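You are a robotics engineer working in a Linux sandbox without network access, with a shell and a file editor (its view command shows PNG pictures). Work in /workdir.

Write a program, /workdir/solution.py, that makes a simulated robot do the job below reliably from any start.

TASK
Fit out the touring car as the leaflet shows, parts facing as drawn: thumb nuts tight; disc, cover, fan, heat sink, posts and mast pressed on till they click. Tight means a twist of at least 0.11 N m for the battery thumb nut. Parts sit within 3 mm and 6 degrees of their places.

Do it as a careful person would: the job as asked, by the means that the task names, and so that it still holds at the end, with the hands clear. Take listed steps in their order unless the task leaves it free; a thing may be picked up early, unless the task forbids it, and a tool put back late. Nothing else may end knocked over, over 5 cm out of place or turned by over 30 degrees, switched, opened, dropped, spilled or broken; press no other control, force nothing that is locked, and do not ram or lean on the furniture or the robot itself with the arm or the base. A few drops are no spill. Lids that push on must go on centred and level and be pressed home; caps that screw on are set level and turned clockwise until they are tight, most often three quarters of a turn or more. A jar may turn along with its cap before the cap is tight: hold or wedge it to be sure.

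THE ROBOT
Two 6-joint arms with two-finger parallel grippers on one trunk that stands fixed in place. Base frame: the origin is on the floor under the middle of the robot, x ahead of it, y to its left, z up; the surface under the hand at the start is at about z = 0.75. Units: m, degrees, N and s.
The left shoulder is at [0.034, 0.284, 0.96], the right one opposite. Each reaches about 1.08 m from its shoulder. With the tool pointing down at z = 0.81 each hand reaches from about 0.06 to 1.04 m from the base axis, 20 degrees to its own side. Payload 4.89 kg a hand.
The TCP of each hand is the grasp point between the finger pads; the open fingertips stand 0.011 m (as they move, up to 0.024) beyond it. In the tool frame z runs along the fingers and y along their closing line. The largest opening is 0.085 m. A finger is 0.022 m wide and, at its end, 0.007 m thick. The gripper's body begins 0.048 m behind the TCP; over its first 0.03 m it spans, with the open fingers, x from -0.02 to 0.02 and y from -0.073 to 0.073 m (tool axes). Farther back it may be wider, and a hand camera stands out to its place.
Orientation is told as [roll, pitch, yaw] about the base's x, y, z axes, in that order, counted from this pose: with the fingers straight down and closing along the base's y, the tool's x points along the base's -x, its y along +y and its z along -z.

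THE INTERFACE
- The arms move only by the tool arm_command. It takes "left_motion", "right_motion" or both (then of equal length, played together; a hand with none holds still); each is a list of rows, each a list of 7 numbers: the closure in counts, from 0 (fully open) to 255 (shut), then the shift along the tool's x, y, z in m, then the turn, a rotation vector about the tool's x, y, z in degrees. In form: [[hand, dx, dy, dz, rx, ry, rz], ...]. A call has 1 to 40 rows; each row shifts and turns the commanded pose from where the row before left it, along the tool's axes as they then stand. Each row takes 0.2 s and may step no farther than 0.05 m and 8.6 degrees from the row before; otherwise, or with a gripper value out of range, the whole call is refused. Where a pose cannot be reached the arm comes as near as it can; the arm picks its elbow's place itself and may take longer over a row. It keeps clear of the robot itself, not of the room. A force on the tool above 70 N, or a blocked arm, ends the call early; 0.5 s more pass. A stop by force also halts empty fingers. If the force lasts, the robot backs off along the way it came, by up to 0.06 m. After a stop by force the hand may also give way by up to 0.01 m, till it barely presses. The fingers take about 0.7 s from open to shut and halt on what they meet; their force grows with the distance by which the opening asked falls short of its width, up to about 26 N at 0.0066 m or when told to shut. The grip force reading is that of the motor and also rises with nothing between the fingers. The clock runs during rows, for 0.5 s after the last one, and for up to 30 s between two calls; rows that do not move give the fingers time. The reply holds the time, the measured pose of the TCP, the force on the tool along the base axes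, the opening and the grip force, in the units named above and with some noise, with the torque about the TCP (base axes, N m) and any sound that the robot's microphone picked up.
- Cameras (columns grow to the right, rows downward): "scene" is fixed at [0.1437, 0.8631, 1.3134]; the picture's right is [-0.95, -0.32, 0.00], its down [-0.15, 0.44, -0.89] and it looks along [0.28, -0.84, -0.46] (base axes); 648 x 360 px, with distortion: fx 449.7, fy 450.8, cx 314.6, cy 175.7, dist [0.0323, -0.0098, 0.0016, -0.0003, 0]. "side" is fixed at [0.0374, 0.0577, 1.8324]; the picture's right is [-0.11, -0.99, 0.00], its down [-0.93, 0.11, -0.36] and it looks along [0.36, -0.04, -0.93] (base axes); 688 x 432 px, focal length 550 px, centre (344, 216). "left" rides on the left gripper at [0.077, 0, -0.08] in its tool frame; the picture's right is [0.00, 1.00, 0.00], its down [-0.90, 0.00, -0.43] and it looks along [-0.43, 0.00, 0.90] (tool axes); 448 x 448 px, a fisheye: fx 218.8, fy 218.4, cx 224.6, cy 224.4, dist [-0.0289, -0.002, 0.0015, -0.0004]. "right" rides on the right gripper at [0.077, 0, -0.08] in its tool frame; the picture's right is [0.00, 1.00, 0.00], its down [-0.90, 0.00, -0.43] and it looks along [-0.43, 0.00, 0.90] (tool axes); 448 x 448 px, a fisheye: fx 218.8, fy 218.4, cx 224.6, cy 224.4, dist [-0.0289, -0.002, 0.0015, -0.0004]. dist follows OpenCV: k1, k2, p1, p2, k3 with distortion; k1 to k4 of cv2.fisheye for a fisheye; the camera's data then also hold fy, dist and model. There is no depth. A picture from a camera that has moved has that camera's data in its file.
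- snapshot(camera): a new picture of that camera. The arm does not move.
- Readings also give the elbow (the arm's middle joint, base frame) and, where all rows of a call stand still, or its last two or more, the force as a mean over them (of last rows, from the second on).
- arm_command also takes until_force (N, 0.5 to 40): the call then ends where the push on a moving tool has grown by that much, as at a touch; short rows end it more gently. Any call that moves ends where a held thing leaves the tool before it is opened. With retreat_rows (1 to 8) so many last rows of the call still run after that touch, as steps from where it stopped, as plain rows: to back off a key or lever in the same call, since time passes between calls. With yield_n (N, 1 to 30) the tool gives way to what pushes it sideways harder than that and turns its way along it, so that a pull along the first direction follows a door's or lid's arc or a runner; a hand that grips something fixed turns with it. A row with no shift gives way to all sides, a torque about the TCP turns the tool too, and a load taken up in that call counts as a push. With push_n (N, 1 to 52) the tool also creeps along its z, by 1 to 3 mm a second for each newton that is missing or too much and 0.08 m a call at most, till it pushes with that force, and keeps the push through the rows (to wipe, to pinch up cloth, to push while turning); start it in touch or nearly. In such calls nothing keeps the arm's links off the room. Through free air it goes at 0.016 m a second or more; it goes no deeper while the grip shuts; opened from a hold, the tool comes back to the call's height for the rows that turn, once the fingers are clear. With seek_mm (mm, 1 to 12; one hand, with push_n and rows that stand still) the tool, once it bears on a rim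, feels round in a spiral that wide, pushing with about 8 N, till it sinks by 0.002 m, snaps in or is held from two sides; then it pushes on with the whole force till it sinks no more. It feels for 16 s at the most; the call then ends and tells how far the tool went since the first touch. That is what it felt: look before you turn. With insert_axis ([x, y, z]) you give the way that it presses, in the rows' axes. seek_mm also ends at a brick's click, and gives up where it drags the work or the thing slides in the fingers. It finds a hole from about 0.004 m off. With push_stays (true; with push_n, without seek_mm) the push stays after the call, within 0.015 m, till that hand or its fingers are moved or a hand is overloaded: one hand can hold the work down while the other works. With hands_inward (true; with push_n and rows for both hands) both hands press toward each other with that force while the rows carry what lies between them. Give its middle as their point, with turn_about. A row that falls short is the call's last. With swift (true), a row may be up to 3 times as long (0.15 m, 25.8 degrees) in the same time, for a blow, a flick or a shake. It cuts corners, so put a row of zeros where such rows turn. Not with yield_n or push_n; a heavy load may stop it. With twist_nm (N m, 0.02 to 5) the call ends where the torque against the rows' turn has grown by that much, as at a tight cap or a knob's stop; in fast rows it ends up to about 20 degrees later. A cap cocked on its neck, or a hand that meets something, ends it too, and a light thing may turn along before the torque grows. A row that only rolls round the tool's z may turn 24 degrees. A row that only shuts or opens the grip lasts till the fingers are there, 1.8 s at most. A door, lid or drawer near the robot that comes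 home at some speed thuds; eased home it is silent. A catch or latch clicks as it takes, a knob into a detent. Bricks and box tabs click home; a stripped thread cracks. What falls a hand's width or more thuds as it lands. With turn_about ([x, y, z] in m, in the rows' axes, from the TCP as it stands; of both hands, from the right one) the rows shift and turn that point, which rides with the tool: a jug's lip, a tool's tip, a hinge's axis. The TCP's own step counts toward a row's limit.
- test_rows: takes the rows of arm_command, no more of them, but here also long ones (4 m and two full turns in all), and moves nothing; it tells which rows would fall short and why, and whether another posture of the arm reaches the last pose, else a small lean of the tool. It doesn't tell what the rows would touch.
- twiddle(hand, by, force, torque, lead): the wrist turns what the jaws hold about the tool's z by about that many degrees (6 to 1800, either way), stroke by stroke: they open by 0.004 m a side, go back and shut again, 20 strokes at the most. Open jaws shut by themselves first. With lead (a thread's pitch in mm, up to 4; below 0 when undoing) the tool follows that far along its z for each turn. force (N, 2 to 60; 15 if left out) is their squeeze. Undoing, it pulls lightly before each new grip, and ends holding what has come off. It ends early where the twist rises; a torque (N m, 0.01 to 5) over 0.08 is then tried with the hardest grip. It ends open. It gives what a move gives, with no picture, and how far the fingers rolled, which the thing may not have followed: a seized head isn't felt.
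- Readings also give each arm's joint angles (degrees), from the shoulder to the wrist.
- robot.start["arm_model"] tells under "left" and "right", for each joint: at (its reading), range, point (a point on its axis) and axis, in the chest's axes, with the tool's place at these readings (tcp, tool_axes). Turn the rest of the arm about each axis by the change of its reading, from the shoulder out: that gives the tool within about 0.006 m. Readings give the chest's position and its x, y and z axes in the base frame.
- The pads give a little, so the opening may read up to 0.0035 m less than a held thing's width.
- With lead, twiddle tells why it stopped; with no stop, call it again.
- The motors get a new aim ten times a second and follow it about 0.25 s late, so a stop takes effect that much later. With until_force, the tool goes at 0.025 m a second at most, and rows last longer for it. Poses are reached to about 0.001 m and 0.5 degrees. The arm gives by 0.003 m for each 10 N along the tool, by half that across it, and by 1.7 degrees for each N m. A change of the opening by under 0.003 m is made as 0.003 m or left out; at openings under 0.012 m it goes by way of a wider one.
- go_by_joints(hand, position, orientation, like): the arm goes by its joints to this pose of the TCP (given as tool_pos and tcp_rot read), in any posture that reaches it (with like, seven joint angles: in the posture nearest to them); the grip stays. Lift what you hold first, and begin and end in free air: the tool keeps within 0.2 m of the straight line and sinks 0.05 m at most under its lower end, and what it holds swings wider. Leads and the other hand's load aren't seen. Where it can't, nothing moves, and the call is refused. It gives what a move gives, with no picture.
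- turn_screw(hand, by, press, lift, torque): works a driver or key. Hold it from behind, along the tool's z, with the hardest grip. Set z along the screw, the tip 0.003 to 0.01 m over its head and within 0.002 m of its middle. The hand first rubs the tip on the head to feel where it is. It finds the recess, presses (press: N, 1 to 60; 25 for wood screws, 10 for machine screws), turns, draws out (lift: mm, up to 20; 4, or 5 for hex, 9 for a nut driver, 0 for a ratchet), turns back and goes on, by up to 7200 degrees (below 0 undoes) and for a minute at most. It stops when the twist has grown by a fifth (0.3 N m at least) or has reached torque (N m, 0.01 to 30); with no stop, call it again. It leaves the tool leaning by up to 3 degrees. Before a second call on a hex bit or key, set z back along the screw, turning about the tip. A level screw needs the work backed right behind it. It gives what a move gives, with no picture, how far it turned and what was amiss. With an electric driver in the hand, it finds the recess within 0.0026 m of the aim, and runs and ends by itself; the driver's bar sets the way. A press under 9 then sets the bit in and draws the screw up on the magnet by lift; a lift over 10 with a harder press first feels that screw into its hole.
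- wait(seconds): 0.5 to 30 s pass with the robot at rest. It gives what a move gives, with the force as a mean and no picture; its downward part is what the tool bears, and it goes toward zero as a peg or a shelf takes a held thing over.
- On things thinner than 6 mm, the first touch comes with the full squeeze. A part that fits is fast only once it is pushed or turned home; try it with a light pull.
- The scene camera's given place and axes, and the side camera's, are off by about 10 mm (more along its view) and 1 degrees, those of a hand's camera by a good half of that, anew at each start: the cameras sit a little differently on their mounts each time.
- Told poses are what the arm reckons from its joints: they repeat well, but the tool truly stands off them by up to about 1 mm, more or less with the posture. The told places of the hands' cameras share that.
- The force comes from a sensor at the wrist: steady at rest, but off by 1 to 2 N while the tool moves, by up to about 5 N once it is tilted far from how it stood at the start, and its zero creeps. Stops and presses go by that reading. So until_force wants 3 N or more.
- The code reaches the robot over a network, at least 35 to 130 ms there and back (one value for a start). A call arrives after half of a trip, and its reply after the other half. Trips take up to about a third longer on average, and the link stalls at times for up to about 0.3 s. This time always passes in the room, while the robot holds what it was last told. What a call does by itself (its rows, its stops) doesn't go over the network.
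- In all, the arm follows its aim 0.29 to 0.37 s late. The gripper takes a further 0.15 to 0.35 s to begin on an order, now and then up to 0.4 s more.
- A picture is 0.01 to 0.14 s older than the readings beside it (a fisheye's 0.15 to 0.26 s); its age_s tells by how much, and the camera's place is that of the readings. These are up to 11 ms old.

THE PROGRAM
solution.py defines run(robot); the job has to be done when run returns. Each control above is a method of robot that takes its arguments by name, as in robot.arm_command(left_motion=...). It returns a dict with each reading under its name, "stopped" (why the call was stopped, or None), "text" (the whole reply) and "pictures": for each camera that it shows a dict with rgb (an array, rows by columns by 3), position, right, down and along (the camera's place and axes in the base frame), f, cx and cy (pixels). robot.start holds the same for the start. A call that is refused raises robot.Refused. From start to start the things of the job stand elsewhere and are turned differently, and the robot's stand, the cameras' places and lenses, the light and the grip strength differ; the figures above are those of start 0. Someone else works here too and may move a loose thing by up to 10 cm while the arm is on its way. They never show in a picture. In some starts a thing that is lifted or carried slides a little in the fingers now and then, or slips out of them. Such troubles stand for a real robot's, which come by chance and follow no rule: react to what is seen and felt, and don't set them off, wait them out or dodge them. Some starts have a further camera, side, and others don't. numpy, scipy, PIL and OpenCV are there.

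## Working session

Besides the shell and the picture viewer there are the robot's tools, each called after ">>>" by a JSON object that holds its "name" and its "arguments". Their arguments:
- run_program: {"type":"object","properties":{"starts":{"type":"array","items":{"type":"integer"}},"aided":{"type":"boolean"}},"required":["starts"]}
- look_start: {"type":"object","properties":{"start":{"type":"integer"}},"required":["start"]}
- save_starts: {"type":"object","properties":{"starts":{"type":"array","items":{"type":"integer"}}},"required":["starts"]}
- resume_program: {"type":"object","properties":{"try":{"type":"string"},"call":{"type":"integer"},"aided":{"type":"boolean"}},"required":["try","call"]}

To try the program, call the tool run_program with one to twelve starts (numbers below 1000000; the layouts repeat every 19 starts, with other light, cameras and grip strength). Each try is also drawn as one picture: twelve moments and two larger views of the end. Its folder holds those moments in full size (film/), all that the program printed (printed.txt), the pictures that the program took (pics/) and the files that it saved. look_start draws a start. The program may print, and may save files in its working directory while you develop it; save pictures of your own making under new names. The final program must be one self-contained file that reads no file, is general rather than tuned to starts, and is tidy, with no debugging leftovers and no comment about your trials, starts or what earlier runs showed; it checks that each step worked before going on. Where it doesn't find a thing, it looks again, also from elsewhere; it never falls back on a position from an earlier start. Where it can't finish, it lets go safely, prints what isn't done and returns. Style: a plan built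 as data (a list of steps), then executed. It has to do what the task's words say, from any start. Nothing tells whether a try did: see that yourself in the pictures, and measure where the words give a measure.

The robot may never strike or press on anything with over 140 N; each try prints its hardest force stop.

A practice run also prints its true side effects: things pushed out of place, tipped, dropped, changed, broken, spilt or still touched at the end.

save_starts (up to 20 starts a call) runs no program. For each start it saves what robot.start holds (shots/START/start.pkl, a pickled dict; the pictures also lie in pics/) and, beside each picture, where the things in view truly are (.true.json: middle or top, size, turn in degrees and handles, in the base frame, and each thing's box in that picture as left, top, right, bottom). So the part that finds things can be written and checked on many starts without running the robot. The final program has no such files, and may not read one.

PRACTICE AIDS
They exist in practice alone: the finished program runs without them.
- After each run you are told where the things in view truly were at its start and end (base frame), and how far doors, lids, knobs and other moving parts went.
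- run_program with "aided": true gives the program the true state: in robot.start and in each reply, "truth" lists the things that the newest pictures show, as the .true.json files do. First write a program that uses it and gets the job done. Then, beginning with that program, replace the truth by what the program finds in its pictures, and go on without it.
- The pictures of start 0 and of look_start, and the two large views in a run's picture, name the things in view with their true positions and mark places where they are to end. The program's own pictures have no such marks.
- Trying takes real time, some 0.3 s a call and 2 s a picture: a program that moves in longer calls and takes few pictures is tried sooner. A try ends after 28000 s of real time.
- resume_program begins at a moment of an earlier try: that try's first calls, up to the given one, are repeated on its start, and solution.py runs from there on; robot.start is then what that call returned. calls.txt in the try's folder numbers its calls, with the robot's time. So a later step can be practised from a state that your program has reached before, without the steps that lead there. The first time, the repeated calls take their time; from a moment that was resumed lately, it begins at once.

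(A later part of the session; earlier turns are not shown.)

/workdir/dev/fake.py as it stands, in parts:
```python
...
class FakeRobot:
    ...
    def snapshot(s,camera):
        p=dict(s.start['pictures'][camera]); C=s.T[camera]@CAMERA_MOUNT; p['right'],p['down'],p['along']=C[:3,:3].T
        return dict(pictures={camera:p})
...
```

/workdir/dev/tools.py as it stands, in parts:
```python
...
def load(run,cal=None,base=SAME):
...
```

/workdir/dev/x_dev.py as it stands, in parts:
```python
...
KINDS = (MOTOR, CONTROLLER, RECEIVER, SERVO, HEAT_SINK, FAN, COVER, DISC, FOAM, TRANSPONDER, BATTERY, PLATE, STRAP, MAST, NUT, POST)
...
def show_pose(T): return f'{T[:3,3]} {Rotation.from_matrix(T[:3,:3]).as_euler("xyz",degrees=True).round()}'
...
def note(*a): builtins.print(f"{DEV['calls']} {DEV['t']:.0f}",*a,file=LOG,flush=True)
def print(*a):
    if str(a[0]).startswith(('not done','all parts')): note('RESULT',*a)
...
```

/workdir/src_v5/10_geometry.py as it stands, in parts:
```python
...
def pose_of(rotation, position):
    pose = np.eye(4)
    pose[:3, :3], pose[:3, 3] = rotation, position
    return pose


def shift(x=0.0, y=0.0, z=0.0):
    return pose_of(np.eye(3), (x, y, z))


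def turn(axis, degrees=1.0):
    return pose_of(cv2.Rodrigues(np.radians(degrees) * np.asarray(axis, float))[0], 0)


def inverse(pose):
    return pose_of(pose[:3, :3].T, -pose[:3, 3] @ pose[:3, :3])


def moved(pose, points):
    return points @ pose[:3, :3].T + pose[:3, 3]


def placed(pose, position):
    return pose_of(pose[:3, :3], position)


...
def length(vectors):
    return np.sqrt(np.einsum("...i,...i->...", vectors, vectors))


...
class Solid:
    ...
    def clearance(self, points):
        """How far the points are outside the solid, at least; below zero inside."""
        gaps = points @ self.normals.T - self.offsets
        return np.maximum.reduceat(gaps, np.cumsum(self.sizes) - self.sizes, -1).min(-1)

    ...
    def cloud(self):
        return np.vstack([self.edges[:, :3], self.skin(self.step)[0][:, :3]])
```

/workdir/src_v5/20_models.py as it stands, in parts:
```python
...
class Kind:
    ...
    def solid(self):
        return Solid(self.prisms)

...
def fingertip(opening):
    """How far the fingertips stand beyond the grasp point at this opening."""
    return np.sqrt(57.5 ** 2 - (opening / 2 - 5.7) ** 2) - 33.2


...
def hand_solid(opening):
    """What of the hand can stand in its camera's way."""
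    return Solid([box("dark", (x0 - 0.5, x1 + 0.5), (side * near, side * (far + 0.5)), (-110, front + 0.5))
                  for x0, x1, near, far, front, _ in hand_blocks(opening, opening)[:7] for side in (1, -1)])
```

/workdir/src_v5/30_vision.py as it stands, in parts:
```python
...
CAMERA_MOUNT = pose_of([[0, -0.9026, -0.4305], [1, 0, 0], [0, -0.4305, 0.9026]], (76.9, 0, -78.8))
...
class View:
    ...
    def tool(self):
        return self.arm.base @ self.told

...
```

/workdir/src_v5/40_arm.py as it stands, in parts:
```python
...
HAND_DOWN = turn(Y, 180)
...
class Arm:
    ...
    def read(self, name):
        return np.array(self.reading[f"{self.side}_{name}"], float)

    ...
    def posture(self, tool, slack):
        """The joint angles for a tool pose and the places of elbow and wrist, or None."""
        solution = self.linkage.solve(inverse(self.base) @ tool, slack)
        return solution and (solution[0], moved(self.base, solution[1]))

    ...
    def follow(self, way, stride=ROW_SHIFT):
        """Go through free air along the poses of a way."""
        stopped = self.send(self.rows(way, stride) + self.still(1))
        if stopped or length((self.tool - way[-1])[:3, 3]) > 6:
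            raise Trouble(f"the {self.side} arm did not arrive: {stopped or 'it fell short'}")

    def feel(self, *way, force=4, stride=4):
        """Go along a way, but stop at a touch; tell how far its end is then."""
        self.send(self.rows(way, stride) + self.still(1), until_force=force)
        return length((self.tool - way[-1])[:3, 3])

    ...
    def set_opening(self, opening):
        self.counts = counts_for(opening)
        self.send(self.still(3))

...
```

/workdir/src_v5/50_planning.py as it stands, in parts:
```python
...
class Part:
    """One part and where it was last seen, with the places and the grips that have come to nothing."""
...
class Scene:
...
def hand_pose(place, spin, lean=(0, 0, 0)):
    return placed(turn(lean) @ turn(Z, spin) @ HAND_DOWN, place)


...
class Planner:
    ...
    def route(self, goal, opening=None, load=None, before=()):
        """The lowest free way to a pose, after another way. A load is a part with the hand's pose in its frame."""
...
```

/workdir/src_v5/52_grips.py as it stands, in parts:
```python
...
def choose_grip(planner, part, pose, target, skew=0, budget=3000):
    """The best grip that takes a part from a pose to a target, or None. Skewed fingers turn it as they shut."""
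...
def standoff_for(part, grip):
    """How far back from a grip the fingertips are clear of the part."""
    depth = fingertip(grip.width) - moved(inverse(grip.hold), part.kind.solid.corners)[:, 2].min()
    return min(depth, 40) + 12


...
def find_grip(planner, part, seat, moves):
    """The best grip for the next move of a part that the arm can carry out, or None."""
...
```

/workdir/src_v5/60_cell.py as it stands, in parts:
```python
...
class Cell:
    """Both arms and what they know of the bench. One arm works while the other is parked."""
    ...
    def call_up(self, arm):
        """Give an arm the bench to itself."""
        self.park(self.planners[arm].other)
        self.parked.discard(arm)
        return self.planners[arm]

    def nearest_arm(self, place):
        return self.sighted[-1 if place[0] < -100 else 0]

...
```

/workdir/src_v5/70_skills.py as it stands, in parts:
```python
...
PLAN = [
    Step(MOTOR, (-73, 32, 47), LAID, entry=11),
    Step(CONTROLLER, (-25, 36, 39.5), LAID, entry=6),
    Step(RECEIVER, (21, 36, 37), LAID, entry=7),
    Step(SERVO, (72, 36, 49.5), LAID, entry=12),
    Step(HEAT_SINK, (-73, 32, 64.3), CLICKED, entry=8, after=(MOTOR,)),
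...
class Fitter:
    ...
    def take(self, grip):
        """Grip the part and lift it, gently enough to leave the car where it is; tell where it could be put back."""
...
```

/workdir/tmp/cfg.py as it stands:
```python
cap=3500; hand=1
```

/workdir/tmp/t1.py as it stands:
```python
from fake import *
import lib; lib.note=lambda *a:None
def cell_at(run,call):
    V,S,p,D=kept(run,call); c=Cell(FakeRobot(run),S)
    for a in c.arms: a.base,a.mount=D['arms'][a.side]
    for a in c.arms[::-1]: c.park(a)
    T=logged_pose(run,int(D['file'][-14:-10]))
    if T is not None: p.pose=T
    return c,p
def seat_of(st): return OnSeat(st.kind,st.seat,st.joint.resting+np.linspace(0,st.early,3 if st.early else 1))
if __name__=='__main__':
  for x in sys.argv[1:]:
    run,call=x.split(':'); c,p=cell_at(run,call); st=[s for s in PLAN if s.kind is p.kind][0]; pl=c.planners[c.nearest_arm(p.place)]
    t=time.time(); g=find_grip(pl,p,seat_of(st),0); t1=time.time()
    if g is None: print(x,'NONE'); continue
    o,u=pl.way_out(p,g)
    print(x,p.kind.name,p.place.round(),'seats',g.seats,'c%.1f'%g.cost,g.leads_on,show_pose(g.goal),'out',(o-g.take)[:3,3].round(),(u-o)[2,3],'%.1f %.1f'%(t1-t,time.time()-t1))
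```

```bash
cd /workdir; python3 dev/lg.py 018_43 840 1070 | cut -c1-330; python3 dev/lg.py 018_23 400 580 | cut -c1-330; ls runs/018_start43/keep | sed -n 1,400p | awk -F_ '$1>840 && $1<1080' | tr '\n' ' '; cat tmp/kv.py; head -c 1500 runs/018_start43/calls.txt
```

```text
| TF=[0 0 1] | at [-0.3 -0.1 7.8] | > push=25 seek=3 z=110.2 F=[-1 0 2] w=6.8 SANK snap | at [-0.6 0.1 0.1] 
#845 t1666 post 
 855 seen 0.69 o1.9 [222.8 -136.2 -8.9] [-89 -23 47] | misfit 113.1 -81.9 89.0 | grip left SEAT c8.2 29/60 w13+7/7 | TF=[-1 2 2] | TROUBLE the fingers met something on their way to it 
 877 seen 0.69 o2.0 [222.6 -136 -8.7] [-89 -1 47] | misfit 112.8 -81.7 88.9 | grip left SEAT c10.7 29/60 w13+7/7 | TF=[1 1 1] | TROUBLE the fingers met something on their way to it 
 901 seen 0.66 o1.6 [223 -136.1 -8.9] [-90 6 47] | misfit 113.0 -81.9 89.6 | grip left SEAT c14.4 30/60 w13+4/4 | TF=[-1 1 1] | TROUBLE the fingers met something on their way to it 
 925 seen 0.68 o1.7 [222.9 -136 -8.9] [-89 5 47] | misfit 112.9 -81.9 89.4 | barred put [194.9 -48.9 71.8] [180 60 -60] | grip left SEAT c17.7 29/60 w13+4/4 | TF=[-1 2 1] | TROUBLE the fingers met something on their way to it 
 952 seen 0.66 o1.6 [223.2 -136 -8.7] [89 50 -134] | misfit 113.1 -81.7 89.3 | grip left SEAT c19.7 29/60 w13+7/7 | TF=[1 2 1] | TROUBLE the fingers met something on their way to it 
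 976 seen 0.63 o1.6 [223 -135.9 -8.6] [-90 19 47] | misfit 112.9 -81.6 90.3 | barred put [194.9 -48.9 71.8] [180 60 -60] | grip left SEAT c25.2 30/60 w13+7/4 | TF=[0 1 2] | TROUBLE the fingers met something on their way to it 
 1003 seen 0.65 o1.7 [222.9 -136 -8.8] [-89 -30 47] | misfit 112.9 -81.8 89.2 | barred put [194.9 -48.9 71.8] [180 60 -60] | grip left SEAT c26.7 29/60 w13+4/4 | TF=[0 1 1] | TROUBLE the fingers met something on their way to it | GAVE UP 
#1020 t1992 post 
 1030 seen 0.69 o2.4 [45.8 116.3 7.1] [89 8 -169] | misfit 214.8 -91.6 89.0 | grip left SPOT c7.2 44/45 w13+4/7 to [20 164 25.6] [0 0 90] | took 1.0 w12.8/13.0 | down: left 0.6 
 1059 seen 0.49 o1.4 [20.8 163 23.3] [0 0 92] | misfit 217.7 -75.4 0.3 | grip left SEAT c0.6 0/0 w7+10/10 | took 0.7 w6.8/7.0
| grip left SEAT c1.9 1/0 w20+10/10 | took 1.1 w20.1/20.0 | TF=[0 0 1] | at [-0.2 0 0.8] | > push=28 z=86.1 F=[-6 3 26] w=19.8 snap | > push=2 z=86.2 F=[-1 0 2] w=19.8 
#418 t628 foam bumper 
 428 seen 0.79 o1.9 [49.8 226.9 -6.6] [0 0 88] | misfit 267.5 -44.6 88.0 | grip left SPOT c9.9 45/45 w36+13/10 to [300 4 9.4] [0 0 0] | TF=[1 1 0] | TROUBLE the fingers met something on their way to it 
 450 seen 0.78 o2.2 [49.9 226.8 -6.9] [0 0 88] | misfit 267.4 -44.9 87.6 | grip left SPOT c10.0 45/45 w36+13/10 to [300 4 9.4] [0 0 30] | TF=[1 1 0] | TROUBLE the fingers met something on their way to it 
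 474 seen 0.79 o2.0 [50.1 227.2 -6.7] [0 0 87] | misfit 267.6 -44.7 87.3 | grip left SPOT c11.6 60/45 w36+13/10 to [300 4 26] [15 0 30] | TF=[2 2 1] | TROUBLE the fingers met something on their way to it 
 498 seen 0.77 o2.4 [50.6 226.7 -6.8] [0 0 87] | misfit 267.0 -44.8 87.0 | grip left SPOT c13.1 45/45 w36+13/10 to [300 4 9.4] [0 0 0] | TF=[1 2 1] | TROUBLE the fingers met something on their way to it 
 522 seen 0.76 o2.0 [50.8 226.5 -6.5] [0 0 87] | misfit 266.7 -44.5 86.7 | grip left SPOT c13.2 45/45 w36+13/10 to [300 4 9.4] [0 0 30] | TF=[2 2 1] | TROUBLE the fingers met something on their way to it 
 546 seen 0.76 o1.9 [50.8 226.4 -6.6] [0 -1 86] | misfit 266.7 -44.6 86.5 | grip left SPOT c14.8 60/45 w36+13/10 to [300 4 26] [15 0 30] | TF=[2 2 0] | TROUBLE the fingers met something on their way to it 
 570 seen 0.76 o2.0 [52.6 225.8 -6.5] [0 0 87] | misfit 265.2 -44.5 86.8 | grip left SPOT c17.8 45/45 w36+13/10 to [300 4 9.4] [0 0 0] | TF=[1 2 1]
0855_close.pkl 0877_close.pkl 0901_close.pkl 0925_close.pkl 0952_close.pkl 0976_close.pkl 1003_close.pkl 1030_close.pkl 1042_handA.pkl 1046_handB.pkl 1059_close.pkl 1071_handA.pkl 1075_handB.pkl from tools import *
# kv.py run:call ... [-n no dots] [-sSIZE]
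rows=[]; size=None; dots='-n' not in sys.argv; row=[]
for a in sys.argv[1:]:
    if a.startswith('-s'): size=float(a[2:])
for a in sys.argv[1:]:
    if a[0]=='-': continue
    run,call=a.split(':'); V,S,p,D=kept(run,call); T=logged_pose(run,call); T=p.pose if T is None else T
    for v in V[:3]:
        im=overlay(v,[(p.kind.solid,T)],T[:3,3],size or 2*p.kind.solid.radius+30,n=240,screens=S.things(p)+[v.hand],dots=dots)
        cv2.putText(im,a,(2,12),0,.4,(0,255,255)); row.append(im)
sheet([row[i:i+6] for i in range(0,len(row),6)],'tmp/o.png')
1 1.7 s test_rows
2 5.7 s arm_command
3 5.9 s test_rows
4 9.5 s arm_command
5 9.6 s snapshot
6 9.7 s test_rows
7 13.9 s arm_command
8 13.9 s snapshot
9 14.1 s test_rows
10 16.6 s arm_command
11 16.7 s snapshot
12 16.9 s test_rows
13 22.5 s arm_command
14 22.6 s snapshot
15 22.7 s test_rows
16 25.2 s arm_command
17 25.4 s snapshot
18 25.5 s test_rows
19 27.5 s arm_command
20 27.6 s snapshot
21 28.5 s test_rows
22 31.1 s arm_command
23 31.2 s snapshot
24 31.3 s test_rows
25 33.9 s arm_command
26 34.0 s snapshot
27 34.2 s test_rows
28 36.9 s arm_command
29 37.0 s snapshot
30 37.2 s test_rows
31 39.5 s arm_command
32 39.6 s snapshot
33 39.8 s test_rows
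34 42.5 s arm_command
35 42.6 s snapshot
36 42.8 s test_rows
37 45.4 s arm_command
38 45.5 s snapshot
39 45.6 s test_rows
40 47.8 s arm_command
41 47.9 s snapshot
42 48.0 s test_rows
43 50.6 s arm_command
44 50.7 s snapshot
45 50.8 s test_rows
46 53.6 s arm_command
47 53.7 s snapshot
48 53.9 s test_rows
49 55.9 s arm_command
50 56.0 s snapshot
51 56.1 s test_rows
52 58.9 s arm_command
53 59.0 s snapshot
54 59.2 s test_rows
55 61.7 s arm_command
56 61.8 s snapshot
57 66.5 s test_rows
58 70.4 s arm_command
59 70.7 s test_rows
60 76.4 s arm_command
61 76.5 s snapshot
62 76.6 s test_rows
63 80.8 s arm_command
64 80.9 s snapshot
65 81.0 s test_rows
66 83.6 s arm_command
67 83.7 s snapshot
68 83.8 s test_rows
69 89.4 s arm_command
70 89.5 s snapshot
71 89.7 s test_rows
72 92.2 s arm_command
73 92.3 s snapshot
74 92.5 s test_rows
75 94.4 
```

```bash
cd /workdir; sed -n '214,226p' runs/018_start43/log.txt | cut -c1-200; sed -n '90,100p' runs/018_start23/log.txt | cut -c1-200; ./py tmp/kv.py 018_43:855 018_23:428 -s150; python3 dev/lg.py 018_23 foam | tail -3 | cut -c1-600;  python3 dev/lg.py 018_43 post | tail -5 | cut -c1-400; ls runs/018_start43
```

```text
855 1681   misfit 113.1 -81.9 89.0 
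860 1681   grip left seats=True c8.2 29/60 w13+7/7 to [184. -30.  77.] [ 0.  0. 45.]
865 1698       > until_force=6 z=26.3 F=[-1.  2.  2.] w=19.6 TOUCH 
866 1700   TROUBLE the fingers met something on their way to it 
877 1718   seen 0.69 odds 2.0 [ 222.6 -136.    -8.7] [-89.  -1.  47.]
877 1718   misfit 112.8 -81.7 88.9 
882 1718   grip left seats=True c10.7 29/60 w13+7/7 to [184. -30.  77.] [ 0.  0. 45.]
887 1734       > until_force=6 z=27.2 F=[1. 1. 1.] w=20.0 TOUCH 
888 1736   TROUBLE the fingers met something on their way to it 
901 1768   seen 0.66 odds 1.6 [ 223.  -136.1   -8.9] [-90.   6.  47.]
901 1768   misfit 113.0 -81.9 89.6 
906 1768   grip left seats=True c14.4 30/60 w13+4/4 to [184. -30.  77.] [ 0.  0. 45.]
911 1784       > until_force=6 z=28.5 F=[-1.  1.  1.] w=18.0 TOUCH 
428 642   seen 0.79 odds 1.9 [ 49.8 226.9  -6.6] [ 0.  0. 88.]
428 642   misfit 267.5 -44.6 88.0 
433 642   grip left seats=False c9.9 45/45 w36+13/10 to [300.    4.    9.4] [-0.  0. -0.]
438 656       > until_force=6 z=23.9 F=[1. 1. 0.] w=49.0 TOUCH 
439 658   TROUBLE the fingers met something on their way to it 
450 674   seen 0.78 odds 2.2 [ 49.9 226.8  -6.9] [ 0.  0. 88.]
450 674   misfit 267.4 -44.9 87.6 
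455 674   grip left seats=False c10.0 45/45 w36+13/10 to [300.    4.    9.4] [ 0.  0. 30.]
460 686       > until_force=6 z=23.5 F=[ 1.  1. -0.] w=49.0 TOUCH 
461 689   TROUBLE the fingers met something on their way to it 
474 714   seen 0.79 odds 2.0 [ 50.1 227.2  -6.7] [ 0. -0. 87.]
 1049 seen 0.77 o2.0 [54.6 226.3 -6.5] [0 0 87] | misfit 264.6 -44.5 86.6 | grip left SPOT c11.3 30/30 w36+13/10 to [300 4 9.4] [0 0 30] | took 1.7 w27.7/36.0 | out [-9.9 17.5 0.2] | down: left 1.1 
 1078 seen 0.61 o1.3 [308 6.6 9.8] [0 -1 42] | misfit 116.5 -28.2 41.8 | grip left SEAT c2.3 1/0 w36+10/10 | took 1.0 w24.7/36.0 | TF=[-1 1 2] | at [0.4 -0.1 31.5] | > push=10 seek=3 z=59.6 F=[-1 1 2] w=36.1 SANK | at [0.9 0.4 -0.3] | near 0.61 967 free 0.61 967 
 1110 seen 0.61 o0.8 [192 0.3 38.7] [0 1 1] | misfit 0.5 0.7 0.9
 1090 seen 0.65 o1.6 [222.9 -136.2 -8.9] [-89 0 47] | misfit 388.3 -107.6 89.4 | grip left SPOT c28.8 1/0 w13+10/10 to [310 4 7.3] [-90 0 30] | took 0.3 w12.8/13.0 | down: left 0.8 
 1119 seen 0.62 o2.3 [309.6 4.3 7.4] [-88 34 31] | misfit 460.8 -91.3 88.2 | grip left SPOT c7.4 28/60 w13+4/7 to [310 4 25.6] [0 0 0] | took 0.5 w12.8/13.0 | down: left 0.6 | TROUBLE the left: it fell short 
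 1149 seen 0.52 o2.0 [309.7 4.6 22.6] [1 0 6] | misfit 460.8 -76.1 0.7 | grip left SEAT c0.7 1/0 w7+10/10 | took 0.8 w6.8/7.0 | TF=[0 0 1] | at [-0.5 0.2 7.5] | > push=25 seek=3 z=136.2 F=[-1 -1 2] w=6.8 SANK snap | at [-0.8 0.8 -0.3] 
#1170 t2241 post 
 1180 seen 0.52 o1.8 [344.5 122.5 22.8] [0 0 -60] | misfit 221.4 -50.2 0.4 | grip left SEAT c0.6 0/0 w7+10/10 | took 0.5 w6.8/7.0 | TF=[0 0 1] | at [0.2 0.5 8.3] | > push=25 seek=3 z=110.5 F=[-3 5 9] w=6.8 | > push=2 z=110.8 F=[0 4 1] w=6.8 | at [-2 -0.8 0.3] | > push=28 z=109.5 F=[-6 6 28] w=6.8 snap | > push=2 z=109.5 F=[-1 4 3] w=6.8
calls.txt
film
film.png
keep
log.txt
pics
printed.txt
solution.py
```

View /workdir/tmp/o.png

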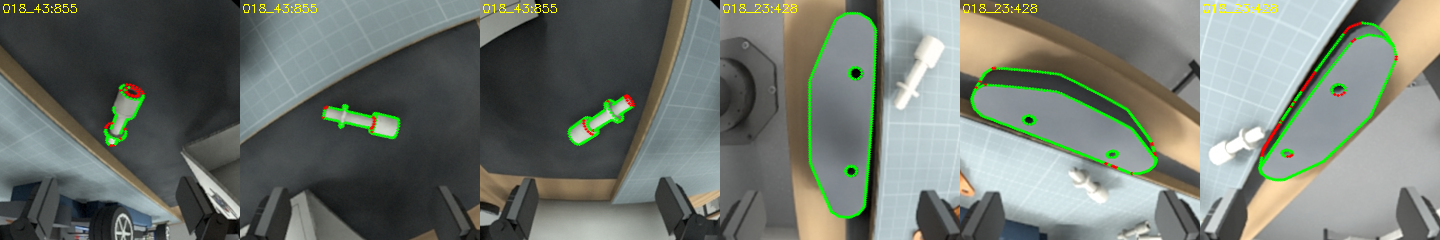

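```bash
cd /workdir; cat > tmp/t2.py <<'E'
from t1 import *
np.set_printoptions(suppress=True,linewidth=170,precision=1)
for x,zs in (('018_43:855',26.3),('018_23:428',23.9)):
    run,call=x.split(':'); c,p=cell_at(run,call); st=[s for s in PLAN if s.kind is p.kind]; st=st[min(1,len(st)-1)]; pl=c.planners[c.nearest_arm(p.place)]
    g=find_grip(pl,p,seat_of(st),0)
    print(x,g.cost,'take',show_pose(g.take),'z',g.take[:3,2],'y',g.take[:3,1],'x',g.take[:3,0],'open',g.opening,'standoff',standoff_for(p,g))
    back=(zs-g.take[2,3])/-g.take[2,2]; T=g.take@shift(z=-back); print(' back',back, 'tips',[moved(T,np.array([0,s*g.opening/2,fingertip(g.opening)])) for s in (1,-1)])
    for q in c.scene.parts:
        if q.pose is not None and length(q.place-p.place)<150:
            pts=moved(inverse(T)@q.pose,q.kind.solid.cloud); d=hand_solid(round(g.opening)).clearance(pts); print('  ',q.kind.name,q.place,'gap',d.min().round(1),pts[d.argmin()])
    cl=c.scene.cloud(p.place,p); pts=moved(inverse(T),cl); d=hand_solid(round(g.opening)).clearance(pts); print('  cloud',d.min(),cl[d.argmin()],pts[d.argmin()])
    print('  cam',(T@CAMERA_MOUNT)[:3,3], pl.arm.posture(T,0))
E
PYTHONPATH=tmp ./py tmp/t2.py; cat py
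```

```text
#!/bin/bash
cd /workdir; python3 build.py; OPENBLAS_NUM_THREADS=1 PYTHONPATH=$PYTHONPATH:/workdir/dev:/workdir/tmp exec python3 "$@"Traceback (most recent call last):
  File "/workdir/tmp/t2.py", line 1, in <module>
    from t1 import *
  File "/workdir/tmp/t1.py", line 1, in <module>
    from fake import *
  File "/workdir/dev/fake.py", line 2, in <module>
    from tools import *
  File "/workdir/dev/tools.py", line 3, in <module>
    from lib import *
  File "/workdir/dev/lib.py", line 13, in <module>
    import cv2
ModuleNotFoundError: No module named 'cv2'
```

```bash
cd /workdir; ./py tmp/t2.py
```

```text
018_43:855 11.580801913378373 take [ 227.  -136.5   12.6] rot [172.  -28.8 -38.6] z [ 0.3 -0.4 -0.9] y [-0.7 -0.7  0.1] x [ 0.7 -0.5  0.5] open 17.4 standoff 33.479360007842956
 back 15.803754107795282 tips [array([ 223.6, -146.3,    6.3]), array([ 235.3, -133.6,    4.2])]
   foam bumper [191.2   0.2  38.4] gap 14.5 [-54.9 -58.8 -63. ]
   post [ 222.8 -136.2   -8.9] gap 5.4 [-16.9  -3.5  30. ]
  cloud 6.6372577927989695 [152.2 -93.   70.3] [-47.1  25.4 -73.4]
  cam [ 252.6 -140.1  131.7] (array([  13.1,   50.6,   81.6,  153.2,  111.8, -121.6]), array([[364.4, 312.7, 464.5],
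       [298.2,  30.3, 200.7],
       [153.2, -31.6, 236.3]]))
018_23:428 9.894191377962764 take [ 31.4 236.3  19.5] rot [180.  45. 156.] z [ 0.6 -0.3 -0.7] y [ 0.4  0.9 -0. ] x [-0.6  0.3 -0.7] open 49.39055824198189 standoff 52
 back 6.258717505968896 tips [array([ 51. , 254.6,   9. ]), array([ 30.9, 209.4,   9. ])]
   foam bumper [ 49.8 226.9  -6.6] gap -1.3 [ 10.1 -26.9  20.3]
   bumper plate [-23.1 136.    6.1] gap 25.2 [ 38.7 -88.8  -8.1]
   post [ 81.1 184.1   7.4] gap 21.7 [-24.7 -25.8  43.4]
  cloud 3.0245067963500816 [ 23.3 202.    0. ] [  9.1 -34.6  24.7]
  cam [-73.2 282.8  25.2] (array([ 48.7,  41.2,  94.3, 112.9, 129.9, 123.2]), array([[ 230.1,  453.4,  514.1],
       [  24. ,  272.9,  233.7],
       [-129. ,  307.7,  195. ]]))
```

```bash
cd /workdir; cat > tmp/t2.py <<'E'
from t1 import *
np.set_printoptions(suppress=True,linewidth=170,precision=1)
for x,zs in (('018_43:855',26.3),):
    run,call=x.split(':'); c,p=cell_at(run,call); st=[s for s in PLAN if s.kind is p.kind]; st=st[min(1,len(st)-1)]; pl=c.planners[c.nearest_arm(p.place)]
    for k in range(3):
        g=choose_grip(pl,p,p.pose,seat_of(st)); pl.barred.append(g.put)
        print(x,g.cost,'take',show_pose(g.take),'z',g.take[:3,2],'y',g.take[:3,1],'x',g.take[:3,0],'open',g.opening,'standoff',standoff_for(p,g),show_pose(g.goal))
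        back=(zs-g.take[2,3])/-g.take[2,2]; T=g.take@shift(z=-back); print(' back',back, 'tips',[moved(T,np.array([0,s*g.opening/2,fingertip(g.opening)])) for s in (1,-1)])
        cl=c.scene.cloud(p.place,p); pts=moved(inverse(T),cl); d=hand_solid(round(g.opening)).clearance(pts); print('  cloud',d.min(),cl[d.argmin()],pts[d.argmin()])
        print('  cam',(T@CAMERA_MOUNT)[:3,3], pl.arm.posture(T,0)[1])
E
./py tmp/t2.py; cat dev/fake.py | head -50; sed -n 860,868p runs/018_start43/calls.txt; ls runs/018_start43/film
```

```text
018_43:855 9.88038391821935 take [ 228.7 -138.    12.7] rot [172.  -28.8 -38.6] z [ 0.3 -0.4 -0.9] y [-0.7 -0.7  0.1] x [ 0.7 -0.5  0.5] open 17.4 standoff 34.4636968608703 [184. -30.  77.] rot [0. 0. 0.]
 back 15.67615778911191 tips [array([ 225.3, -147.8,    6.3]), array([ 237. , -135.1,    4.2])]
  cloud 8.589186372686449 [154.5 -93.   67.1] [-49.1  23.4 -71.1]
  cam [ 254.3 -141.6  131.7] [[365.2 312.1 464. ]
 [299.7  29.2 200.6]
 [154.9 -33.2 236.3]]
018_43:855 11.580801913378373 take [ 227.  -136.5   12.6] rot [172.  -28.8 -38.6] z [ 0.3 -0.4 -0.9] y [-0.7 -0.7  0.1] x [ 0.7 -0.5  0.5] open 17.4 standoff 33.479360007842956 [184. -30.  77.] rot [ 0.  0. 15.]
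 back 15.803754107795282 tips [array([ 223.6, -146.3,    6.3]), array([ 235.3, -133.6,    4.2])]
  cloud 6.6372577927989695 [152.2 -93.   70.3] [-47.1  25.4 -73.4]
  cam [ 252.6 -140.1  131.7] [[364.4 312.7 464.5]
 [298.2  30.3 200.7]
 [153.2 -31.6 236.3]]
"""Kinematic stand-in for the robot: checks planning without the simulator."""
from tools import *
class FakeRobot:
    class Refused(Exception): pass
    def __init__(s,i):
        s.start=pickle.load(open(f'/workdir/shots/{i}/start.pkl' if isinstance(i,int) else f'/workdir/runs/{i.replace("_","_start")}/keep/start.pkl','rb')); s.r=dict(s.start); s.t=0; s.calls=0
        s.T={h:Arm(s,h).tool for h in('left','right')}
    def arm_command(s,left_motion=None,right_motion=None,**k):
        h='left' if left_motion else 'right'; rows=left_motion or right_motion; assert len(rows)<=40
        for r in rows:
            assert length(np.array(r[1:4]))<=.05 and length(np.array(r[4:]))<=8.6,r
            s.T[h]=twisted(s.T[h],np.r_[1000*np.array(r[1:4]),r[4:]])
        s.t+=.2*len(rows)+.7; s.calls+=1; s.r=dict(s.r); T=s.T[h]@inverse(HAND_DOWN)
        s.r[h+'_tool_pos']=T[:3,3]/1000; s.r[h+'_tcp_rot']=Rotation.from_matrix(T[:3,:3]).as_euler('xyz',degrees=True)
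        s.r[h+'_width']=np.interp(rows[-1][0],[0,100,170,215,255],[85.1,52.3,28.2,13.2,0])/1000; s.r['stopped']=None; s.r['t']=s.t
        return s.r
    def test_rows(s,**k): return dict(text='every row is in reach')
    def snapshot(s,camera):
        p=dict(s.start['pictures'][camera]); C=s.T[camera]@CAMERA_MOUNT; p['right'],p['down'],p['along']=C[:3,:3].T
        return dict(pictures={camera:p})
import lib; lib.DEBUG=lambda *a: None
860 1684.7 s test_rows
861 1687.1 s arm_command
862 1687.2 s test_rows
863 1687.3 s test_rows
864 1695.5 s arm_command
865 1697.6 s arm_command
866 1700.4 s arm_command
867 1703.4 s arm_command
868 1705.5 s arm_command
00_0s.png
01_51s.png
02_102s.png
03_195s.png
04_309s.png
05_480s.png
06_788s.png
07_974s.png
08_1211s.png
09_1547s.png
10_1909s.png
11_2315s.pngTraceback (most recent call last):
  File "/workdir/tmp/t2.py", line 6, in <module>
    g=choose_grip(pl,p,p.pose,seat_of(st)); pl.barred.append(g.put)
                                                             ^^^^^
AttributeError: 'NoneType' object has no attribute 'put'
```

```bash
cd /workdir; cat dev/x_exp.py; cat build.py; grep -n "TOUCH" runs/018_start43/log.txt | awk -F: '$1>214 && $1<252' | cut -c1-100
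```

```text
def restore(robot,f):
    D=pickle.load(open(f,'rb')); c=Cell(robot,Scene([Part(KINDS[k],T) for k,T in D['parts']],D['leaflet'])); DEV['cell']=c
    for a in c.arms: a.base,a.mount=D['arms'][a.side]
    return c
def DEBUG(arm,arguments): DEV['t']=arm.reading['t']
def run(robot):
    c=restore(robot,'/workdir/runs/014_start14/keep/step00.pkl'); a=c.arms[0]; pl=c.call_up(a)
    def st(tag): note(tag,a.tool[:3,3],a.read('contact_force'),str(a.reading['stopped'])[:20])
    T=hand_pose((300,20,40),0); a.follow(pl.route(T)); a.set_opening(0)
    for mode in (0,1,2,3,4,5):
        note('mode',mode); a.send(a.rows([T])+a.still(2)); a.feel(raised(T,-25)); st('touch'); a.send(a.still(6),push_n=28); st('push')
        if mode==0: a.feel(raised(a.tool,9.2),force=1,stride=2); st('relief')
        if mode==1: a.send(a.rows([raised(a.tool,9.2)],2)+a.still(1)); st('plain')
        if mode==2: a.send(a.still(4),push_n=1); st('push1')
        if mode==3: a.feel(raised(a.tool,9.2),force=20,stride=2); st('relief20')
        if mode==4: a.send(a.still(6),push_n=2); st('push2')
        if mode==5: a.feel(raised(a.tool,1.5),force=1,stride=2); st('relief short')
        a.send(a.still(3)); st('still')
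        a.send(a.rows([raised(a.tool,28)],8)+a.still(1)); st('up28')
        a.send(a.still(3)); st('still')
import glob,sys
src=''.join(open(f).read() for f in sorted(glob.glob('/workdir/src/*.py'))).rstrip()+'\n'
open('/workdir/dev/lib.py','w').write(src)
if len(sys.argv)>1:
    extra='' if sys.argv[1]=='final' else '\n\n'+''.join(open(f).read() for f in sys.argv[1:])
    open('/workdir/solution.py','w').write(src+extra)
216:865 1698       > until_force=6 z=26.3 F=[-1.  2.  2.] w=19.6 TOUCH 
221:887 1734       > until_force=6 z=27.2 F=[1. 1. 1.] w=20.0 TOUCH 
226:911 1784       > until_force=6 z=28.5 F=[-1.  1.  1.] w=18.0 TOUCH 
232:938 1836       > until_force=6 z=26.3 F=[-1.  2.  1.] w=17.2 TOUCH 
237:962 1887       > until_force=6 z=26.7 F=[1. 2. 1.] w=20.5 TOUCH 
243:989 1927       > until_force=6 z=29.0 F=[-0.  1.  2.] w=20.0 TOUCH 
249:1016 1980       > until_force=6 z=27.2 F=[-0.  1.  1.] w=17.2 TOUCH 
```

```bash
cd /workdir; cat > dev/x_exp2.py <<'E'
def restore(robot,f):
    D=pickle.load(open(f,'rb')); c=Cell(robot,Scene([Part(KINDS[k],T) for k,T in D['parts']],D['leaflet'])); DEV['cell']=c
    for a in c.arms: a.base,a.mount=D['arms'][a.side]
    return c
def DEBUG(arm,arguments): DEV['t']=arm.reading['t']
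def run(robot):
    c=restore(robot,'/workdir/runs/018_start43/keep/step00.pkl'); a=c.arms[0]; pl=c.call_up(a)
    a.follow(pl.route(hand_pose((200,0,180),0))); a.set_opening(0)
    E=np.array([134,0,89.3])
    # wheel by fingertips
    for ang,y in ((0,-81),(40,-81),(40,-90),(60,-81)):
      try:
        n=np.array([np.sin(np.radians(ang)),0,np.cos(np.radians(ang))]); C=np.array([128,y,50.3])
        R=turn(Y,ang)@HAND_DOWN@turn(Z,180 if ang else 0); T=placed(R,C+n*(31.5+fingertip(0)+12))
        a.follow(pl.route(T)); a.feel(T@shift(z=20),force=3,stride=1)
        note('wheel',ang,y,'radius',round(float((a.tool[:3,3]-C)@n-fingertip(0)),1),a.read('contact_force')); a.follow([T@shift(z=-20)])
      except Trouble as e: note(ang,e)
    a.set_opening(18)
    R0=pose_of(np.array([[-np.cos(np.radians(70)),0,np.sin(np.radians(70))],[0,1,0],[-np.sin(np.radians(70)),0,-np.cos(np.radians(70))]]).T,np.zeros(3))
    for roll,zs in ((0,(-55,-65,-72,-80,-90,-100,-112,-125)),(30,(-72,-80,-90,-105)),(60,(-80,-95,-110))):
      for zt in zs:
        try:
            T=placed(R0,E-R0[:3,:3]@np.array([-75,0,zt])); G=T@turn(Z,roll)
            a.follow(pl.route(G) if length((a.tool-G)[:3,3])>60 else [G])
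            a.feel(T@shift(-62)@turn(Z,roll),force=3,stride=1.5)
            note('roll',roll,'zt',zt,'edge in tool',moved(inverse(a.tool@turn(Z,-roll)),E),a.read('contact_force'),str(a.reading['stopped'])[:30],a.read('torque').round(2).tolist())
            if zt in(-80,-100): a.robot.snapshot(camera='scene')
            a.follow([G],10)
        except Trouble as e: note(roll,zt,e)
E
python3 build.py dev/x_dev.py dev/x_exp2.py
```

```text
(no output)
```

>>> {"name": "run_program", "arguments": {"starts": [43]}}

```text
start 43: the program ran to its end; ended at 182 s after 72 calls; force stops 0; side effects: none; picture: runs/019_start43/film.png
truly, at the start (base frame, m): car servo middle [0.448, 0.279, 0.76], turned -128.0 degrees; car receiver middle [0.626, 0.186, 0.774], turned -26.0 degrees; car speed controller middle [0.591, -0.028, 0.776], turned 148.0 degrees; car motor middle [0.833, -0.315, 0.774], turned -89.0 degrees; race battery middle [0.678, -0.413, 0.778], turned 4.0 degrees; battery strap middle [0.503, -0.182, 0.772], turned -4.0 degrees; foam bumper middle [0.498, 0.125, 0.775], turned -23.0 degrees; bumper plate middle [0.467, 0.014, 0.766], turned -65.0 degrees; lap transponder middle [0.469, -0.311, 0.756], turned 116.0 degrees; servo disc middle [0.839, 0.244, 0.754], turned 44.0 degrees; receiver cover middle [0.744, 0.277, 0.772], turned -172.0 degrees; cooling fan middle [0.633, 0.272, 0.771], turned 21.0 degrees; motor heat sink middle [0.793, -0.235, 0.774], turned -84.0 degrees; battery thumb nut middle [0.635, -0.29, 0.771], turned -135.0 degrees; battery thumb nut middle [0.481, -0.379, 0.755], turned 98.0 degrees; body shell post middle [0.57, 0.24, 0.789], turned -90.0 degrees
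truly, at the end (base frame, m): car servo middle [0.448, 0.279, 0.76], turned -128.0 degrees; car receiver middle [0.626, 0.186, 0.774], turned -26.0 degrees; car speed controller middle [0.591, -0.028, 0.776], turned 148.0 degrees; car motor middle [0.833, -0.315, 0.774], turned -89.0 degrees; race battery middle [0.678, -0.413, 0.778], turned 4.0 degrees; battery strap middle [0.503, -0.182, 0.772], turned -4.0 degrees; foam bumper middle [0.498, 0.125, 0.775], turned -23.0 degrees; bumper plate middle [0.467, 0.014, 0.766], turned -65.0 degrees; lap transponder middle [0.469, -0.311, 0.756], turned 116.0 degrees; servo disc middle [0.839, 0.244, 0.754], turned 44.0 degrees; receiver cover middle [0.744, 0.277, 0.772], turned -172.0 degrees; cooling fan middle [0.633, 0.272, 0.771], turned 21.0 degrees; motor heat sink middle [0.793, -0.235, 0.774], turned -84.0 degrees; battery thumb nut middle [0.635, -0.29, 0.771], turned -135.0 degrees; battery thumb nut middle [0.481, -0.379, 0.755], turned 98.0 degrees; body shell post middle [0.57, 0.24, 0.789], turned -90.0 degrees
```

```bash
cd /workdir; cat runs/019_start43/log.txt | cut -c1-170
```

```text
0 17 wheel 0 -81 radius 31.0 [-0.2 -0.1  0.9]
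0 28 wheel 40 -81 radius 30.5 [0.3 0.5 1.3]
0 34 wheel 40 -90 radius 30.6 [-0.2  0.3  1.2]
0 41 wheel 60 -81 radius 30.4 [-0.5  0.6  1.6]
0 59 roll 0 zt -55 edge in tool [-17.    0.2 -54.6] [-0.6 -0.4  1.9] stopped in row 40 (left hand): [0.26, -0.08, 0.07]
0 71 roll 0 zt -65 edge in tool [-18.3  -0.3 -64.5] [-0.6 -0.1  1.5] stopped in row 40 (left hand): [0.21, -0.09, 0.08]
0 83 roll 0 zt -72 edge in tool [-18.9   0.4 -72.1] [-0.3  0.   1.8] stopped in row 40 (left hand): [0.26, -0.05, 0.08]
0 91 roll 0 zt -80 edge in tool [-51.3  -0.1 -79.2] [-0.9 -0.6  1.2] stopped in row 19 (left hand): [0.2, -0.08, 0.12]
0 98 roll 0 zt -90 edge in tool [-52.2   0.2 -90. ] [-0.5 -1.1  2.5] stopped in row 18 (left hand): [0.33, -0.08, 0.09]
0 105 roll 0 zt -100 edge in tool [-52.1   0.3 -99.7] [ 0.2 -1.   2.4] stopped in row 18 (left hand): [0.28, -0.08, -0.01]
0 112 roll 0 zt -112 edge in tool [ -52.3    0.1 -111.6] [-0.4 -0.7  2. ] stopped in row 18 (left hand): [0.29, -0.07, 0.08]
0 121 roll 0 zt -125 edge in tool [ -37.    -0.4 -125.9] [-0.6  0.4  2.1] stopped in row 27 (left hand): [0.25, -0.07, 0.08]
0 131 roll 30 zt -72 edge in tool [-35.5  -0.8 -71.3] [-1.   0.3  1.8] stopped in row 28 (left hand): [0.2, -0.06, 0.11]
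0 141 roll 30 zt -80 edge in tool [-32.    0.3 -79.8] [-1.1  0.3  1.9] stopped in row 32 (left hand): [0.22, -0.05, 0.12]
0 148 roll 30 zt -90 edge in tool [-53.2   0.1 -89.9] [-0.3 -0.4  2.7] stopped in row 18 (left hand): [0.32, -0.1, 0.07]
0 155 roll 30 zt -105 edge in tool [ -53.3    0.5 -105. ] [-0.9 -0.4  2.9] stopped in row 18 (left hand): [0.36, -0.08, 0.11]
0 162 roll 60 zt -80 edge in tool [-55.   -0.6 -80.6] [-0.3 -0.7  1.6] stopped in row 16 (left hand): [0.21, -0.08, 0.07]
0 171 roll 60 zt -95 edge in tool [-40.1  -0.6 -95.2] [ 0.  -0.1  2.3] stopped in row 26 (left hand): [0.29, -0.11, 0.02]
0 180 roll 60 zt -110 edge in tool [ -40.2   -0.3 -110. ] [ 0.6 -0.4  3.1] stopped in row 27 (left hand): [0.37, -0.1, -0.05]
```

```bash
cd /workdir; PYTHONPATH=tmp python3 - <<'E'
s=open('dev/x_exp2.py').read()
s=s.replace("((0,-81),(40,-81),(40,-90),(60,-81))","()")
s=s.replace("((0,(-55,-65,-72,-80,-90,-100,-112,-125)),(30,(-72,-80,-90,-105)),(60,(-80,-95,-110)))","((180,(-48,-56,-64,-72,-80,-90,-100,-112,-125,-140)),(150,(-72,-85,-100)),(120,(-85,-100)),(210,(-85,-100)))")
s=s.replace("[-75,0,zt]","[-125,0,zt]").replace("shift(-62)","shift(-108)").replace("stride=1.5","stride=3")
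open('dev/x_exp2.py','w').write(s)
E
python3 build.py dev/x_dev.py dev/x_exp2.py
```

```text
(no output)
```

>>> {"name": "run_program", "arguments": {"starts": [43]}}

```text
start 43: the program ran to its end; ended at 174 s after 64 calls; force stops 0; side effects: none; picture: runs/020_start43/film.png
truly, at the start (base frame, m): car servo middle [0.448, 0.279, 0.76], turned -128.0 degrees; car receiver middle [0.626, 0.186, 0.774], turned -26.0 degrees; car speed controller middle [0.591, -0.028, 0.776], turned 148.0 degrees; car motor middle [0.833, -0.315, 0.774], turned -89.0 degrees; race battery middle [0.678, -0.413, 0.778], turned 4.0 degrees; battery strap middle [0.503, -0.182, 0.772], turned -4.0 degrees; foam bumper middle [0.498, 0.125, 0.775], turned -23.0 degrees; bumper plate middle [0.467, 0.014, 0.766], turned -65.0 degrees; lap transponder middle [0.469, -0.311, 0.756], turned 116.0 degrees; servo disc middle [0.839, 0.244, 0.754], turned 44.0 degrees; receiver cover middle [0.744, 0.277, 0.772], turned -172.0 degrees; cooling fan middle [0.633, 0.272, 0.771], turned 21.0 degrees; motor heat sink middle [0.793, -0.235, 0.774], turned -84.0 degrees; battery thumb nut middle [0.635, -0.29, 0.771], turned -135.0 degrees; battery thumb nut middle [0.481, -0.379, 0.755], turned 98.0 degrees; body shell post middle [0.57, 0.24, 0.789], turned -90.0 degrees
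truly, at the end (base frame, m): car servo middle [0.448, 0.279, 0.76], turned -128.0 degrees; car receiver middle [0.626, 0.186, 0.774], turned -26.0 degrees; car speed controller middle [0.591, -0.028, 0.776], turned 148.0 degrees; car motor middle [0.833, -0.315, 0.774], turned -89.0 degrees; race battery middle [0.678, -0.413, 0.778], turned 4.0 degrees; battery strap middle [0.503, -0.182, 0.772], turned -4.0 degrees; foam bumper middle [0.498, 0.125, 0.775], turned -23.0 degrees; bumper plate middle [0.467, 0.014, 0.766], turned -65.0 degrees; lap transponder middle [0.469, -0.311, 0.756], turned 116.0 degrees; servo disc middle [0.839, 0.244, 0.754], turned 44.0 degrees; receiver cover middle [0.744, 0.277, 0.772], turned -172.0 degrees; cooling fan middle [0.633, 0.272, 0.771], turned 21.0 degrees; motor heat sink middle [0.793, -0.235, 0.774], turned -84.0 degrees; battery thumb nut middle [0.635, -0.29, 0.771], turned -135.0 degrees; battery thumb nut middle [0.481, -0.379, 0.755], turned 98.0 degrees; body shell post middle [0.57, 0.24, 0.789], turned -90.0 degrees
```

```bash
cd /workdir; cat runs/020_start43/log.txt | cut -c1-110
```

```text
0 27 roll 180 zt -48 edge in tool [-17.1   0.5 -47.9] [ 0.2 -0.9  3.2] None [0.28, -0.07, 0.04]
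0 40 roll 180 zt -56 edge in tool [-18.1   0.  -56.1] [ 0.  -0.3  1.7] None [0.25, -0.04, 0.03]
0 52 roll 180 zt -64 edge in tool [-18.5  -0.5 -63.7] [-0.2 -0.2  2. ] stopped in row 37 (left hand): [0.27, -
0 65 roll 180 zt -72 edge in tool [-20.7   0.1 -72.6] [-0.3  0.2  2.2] stopped in row 38 (left hand): [0.3, -0
0 73 roll 180 zt -80 edge in tool [-84.3  -0.4 -79.6] [-0.3  1.3  0.7] stopped in row 16 (left hand): [0.22, -
0 80 roll 180 zt -90 edge in tool [-89.5   0.  -90.2] [-0.3 -0.1  2.1] stopped in row 15 (left hand): [0.28, -
0 86 roll 180 zt -100 edge in tool [-94.7  -0.3 -99.8] [-0.2  0.   1.1] stopped in row 13 (left hand): [0.13, 
0 93 roll 180 zt -112 edge in tool [ -80.5   -0.2 -111.4] [-0.2 -0.9  1.1] stopped in row 18 (left hand): [0.1
0 101 roll 180 zt -125 edge in tool [ -77.3   -0.2 -126.1] [-0.1 -0.2  1.5] stopped in row 18 (left hand): [0.
0 109 roll 180 zt -140 edge in tool [ -70.5   -1.1 -140.7] [-0.1 -1.2  0.8] stopped in row 22 (left hand): [0.
0 120 roll 150 zt -72 edge in tool [-38.6   1.3 -72. ] [-0.7  0.3  1.3] stopped in row 32 (left hand): [0.18, 
0 128 roll 150 zt -85 edge in tool [-81.2   1.  -85. ] [-0.3 -0.1  2.1] stopped in row 17 (left hand): [0.28, 
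0 135 roll 150 zt -100 edge in tool [-85.   -0.9 -99.9] [-0.6  0.2  1.7] stopped in row 16 (left hand): [0.2, 
0 145 roll 120 zt -85 edge in tool [-47.1   0.7 -85.5] [-0.8 -0.6  1.1] stopped in row 28 (left hand): [0.16, 
0 155 roll 120 zt -100 edge in tool [-51.4  -0.9 -99.7] [-0.7 -0.2  1.4] stopped in row 27 (left hand): [0.2, 
0 165 roll 210 zt -85 edge in tool [-81.6   0.  -85. ] [0.  0.4 1.9] stopped in row 17 (left hand): [0.25, -0.
0 172 roll 210 zt -100 edge in tool [ -84.4    0.3 -100.1] [-0.7 -0.4  1.3] stopped in row 16 (left hand): [0.
```

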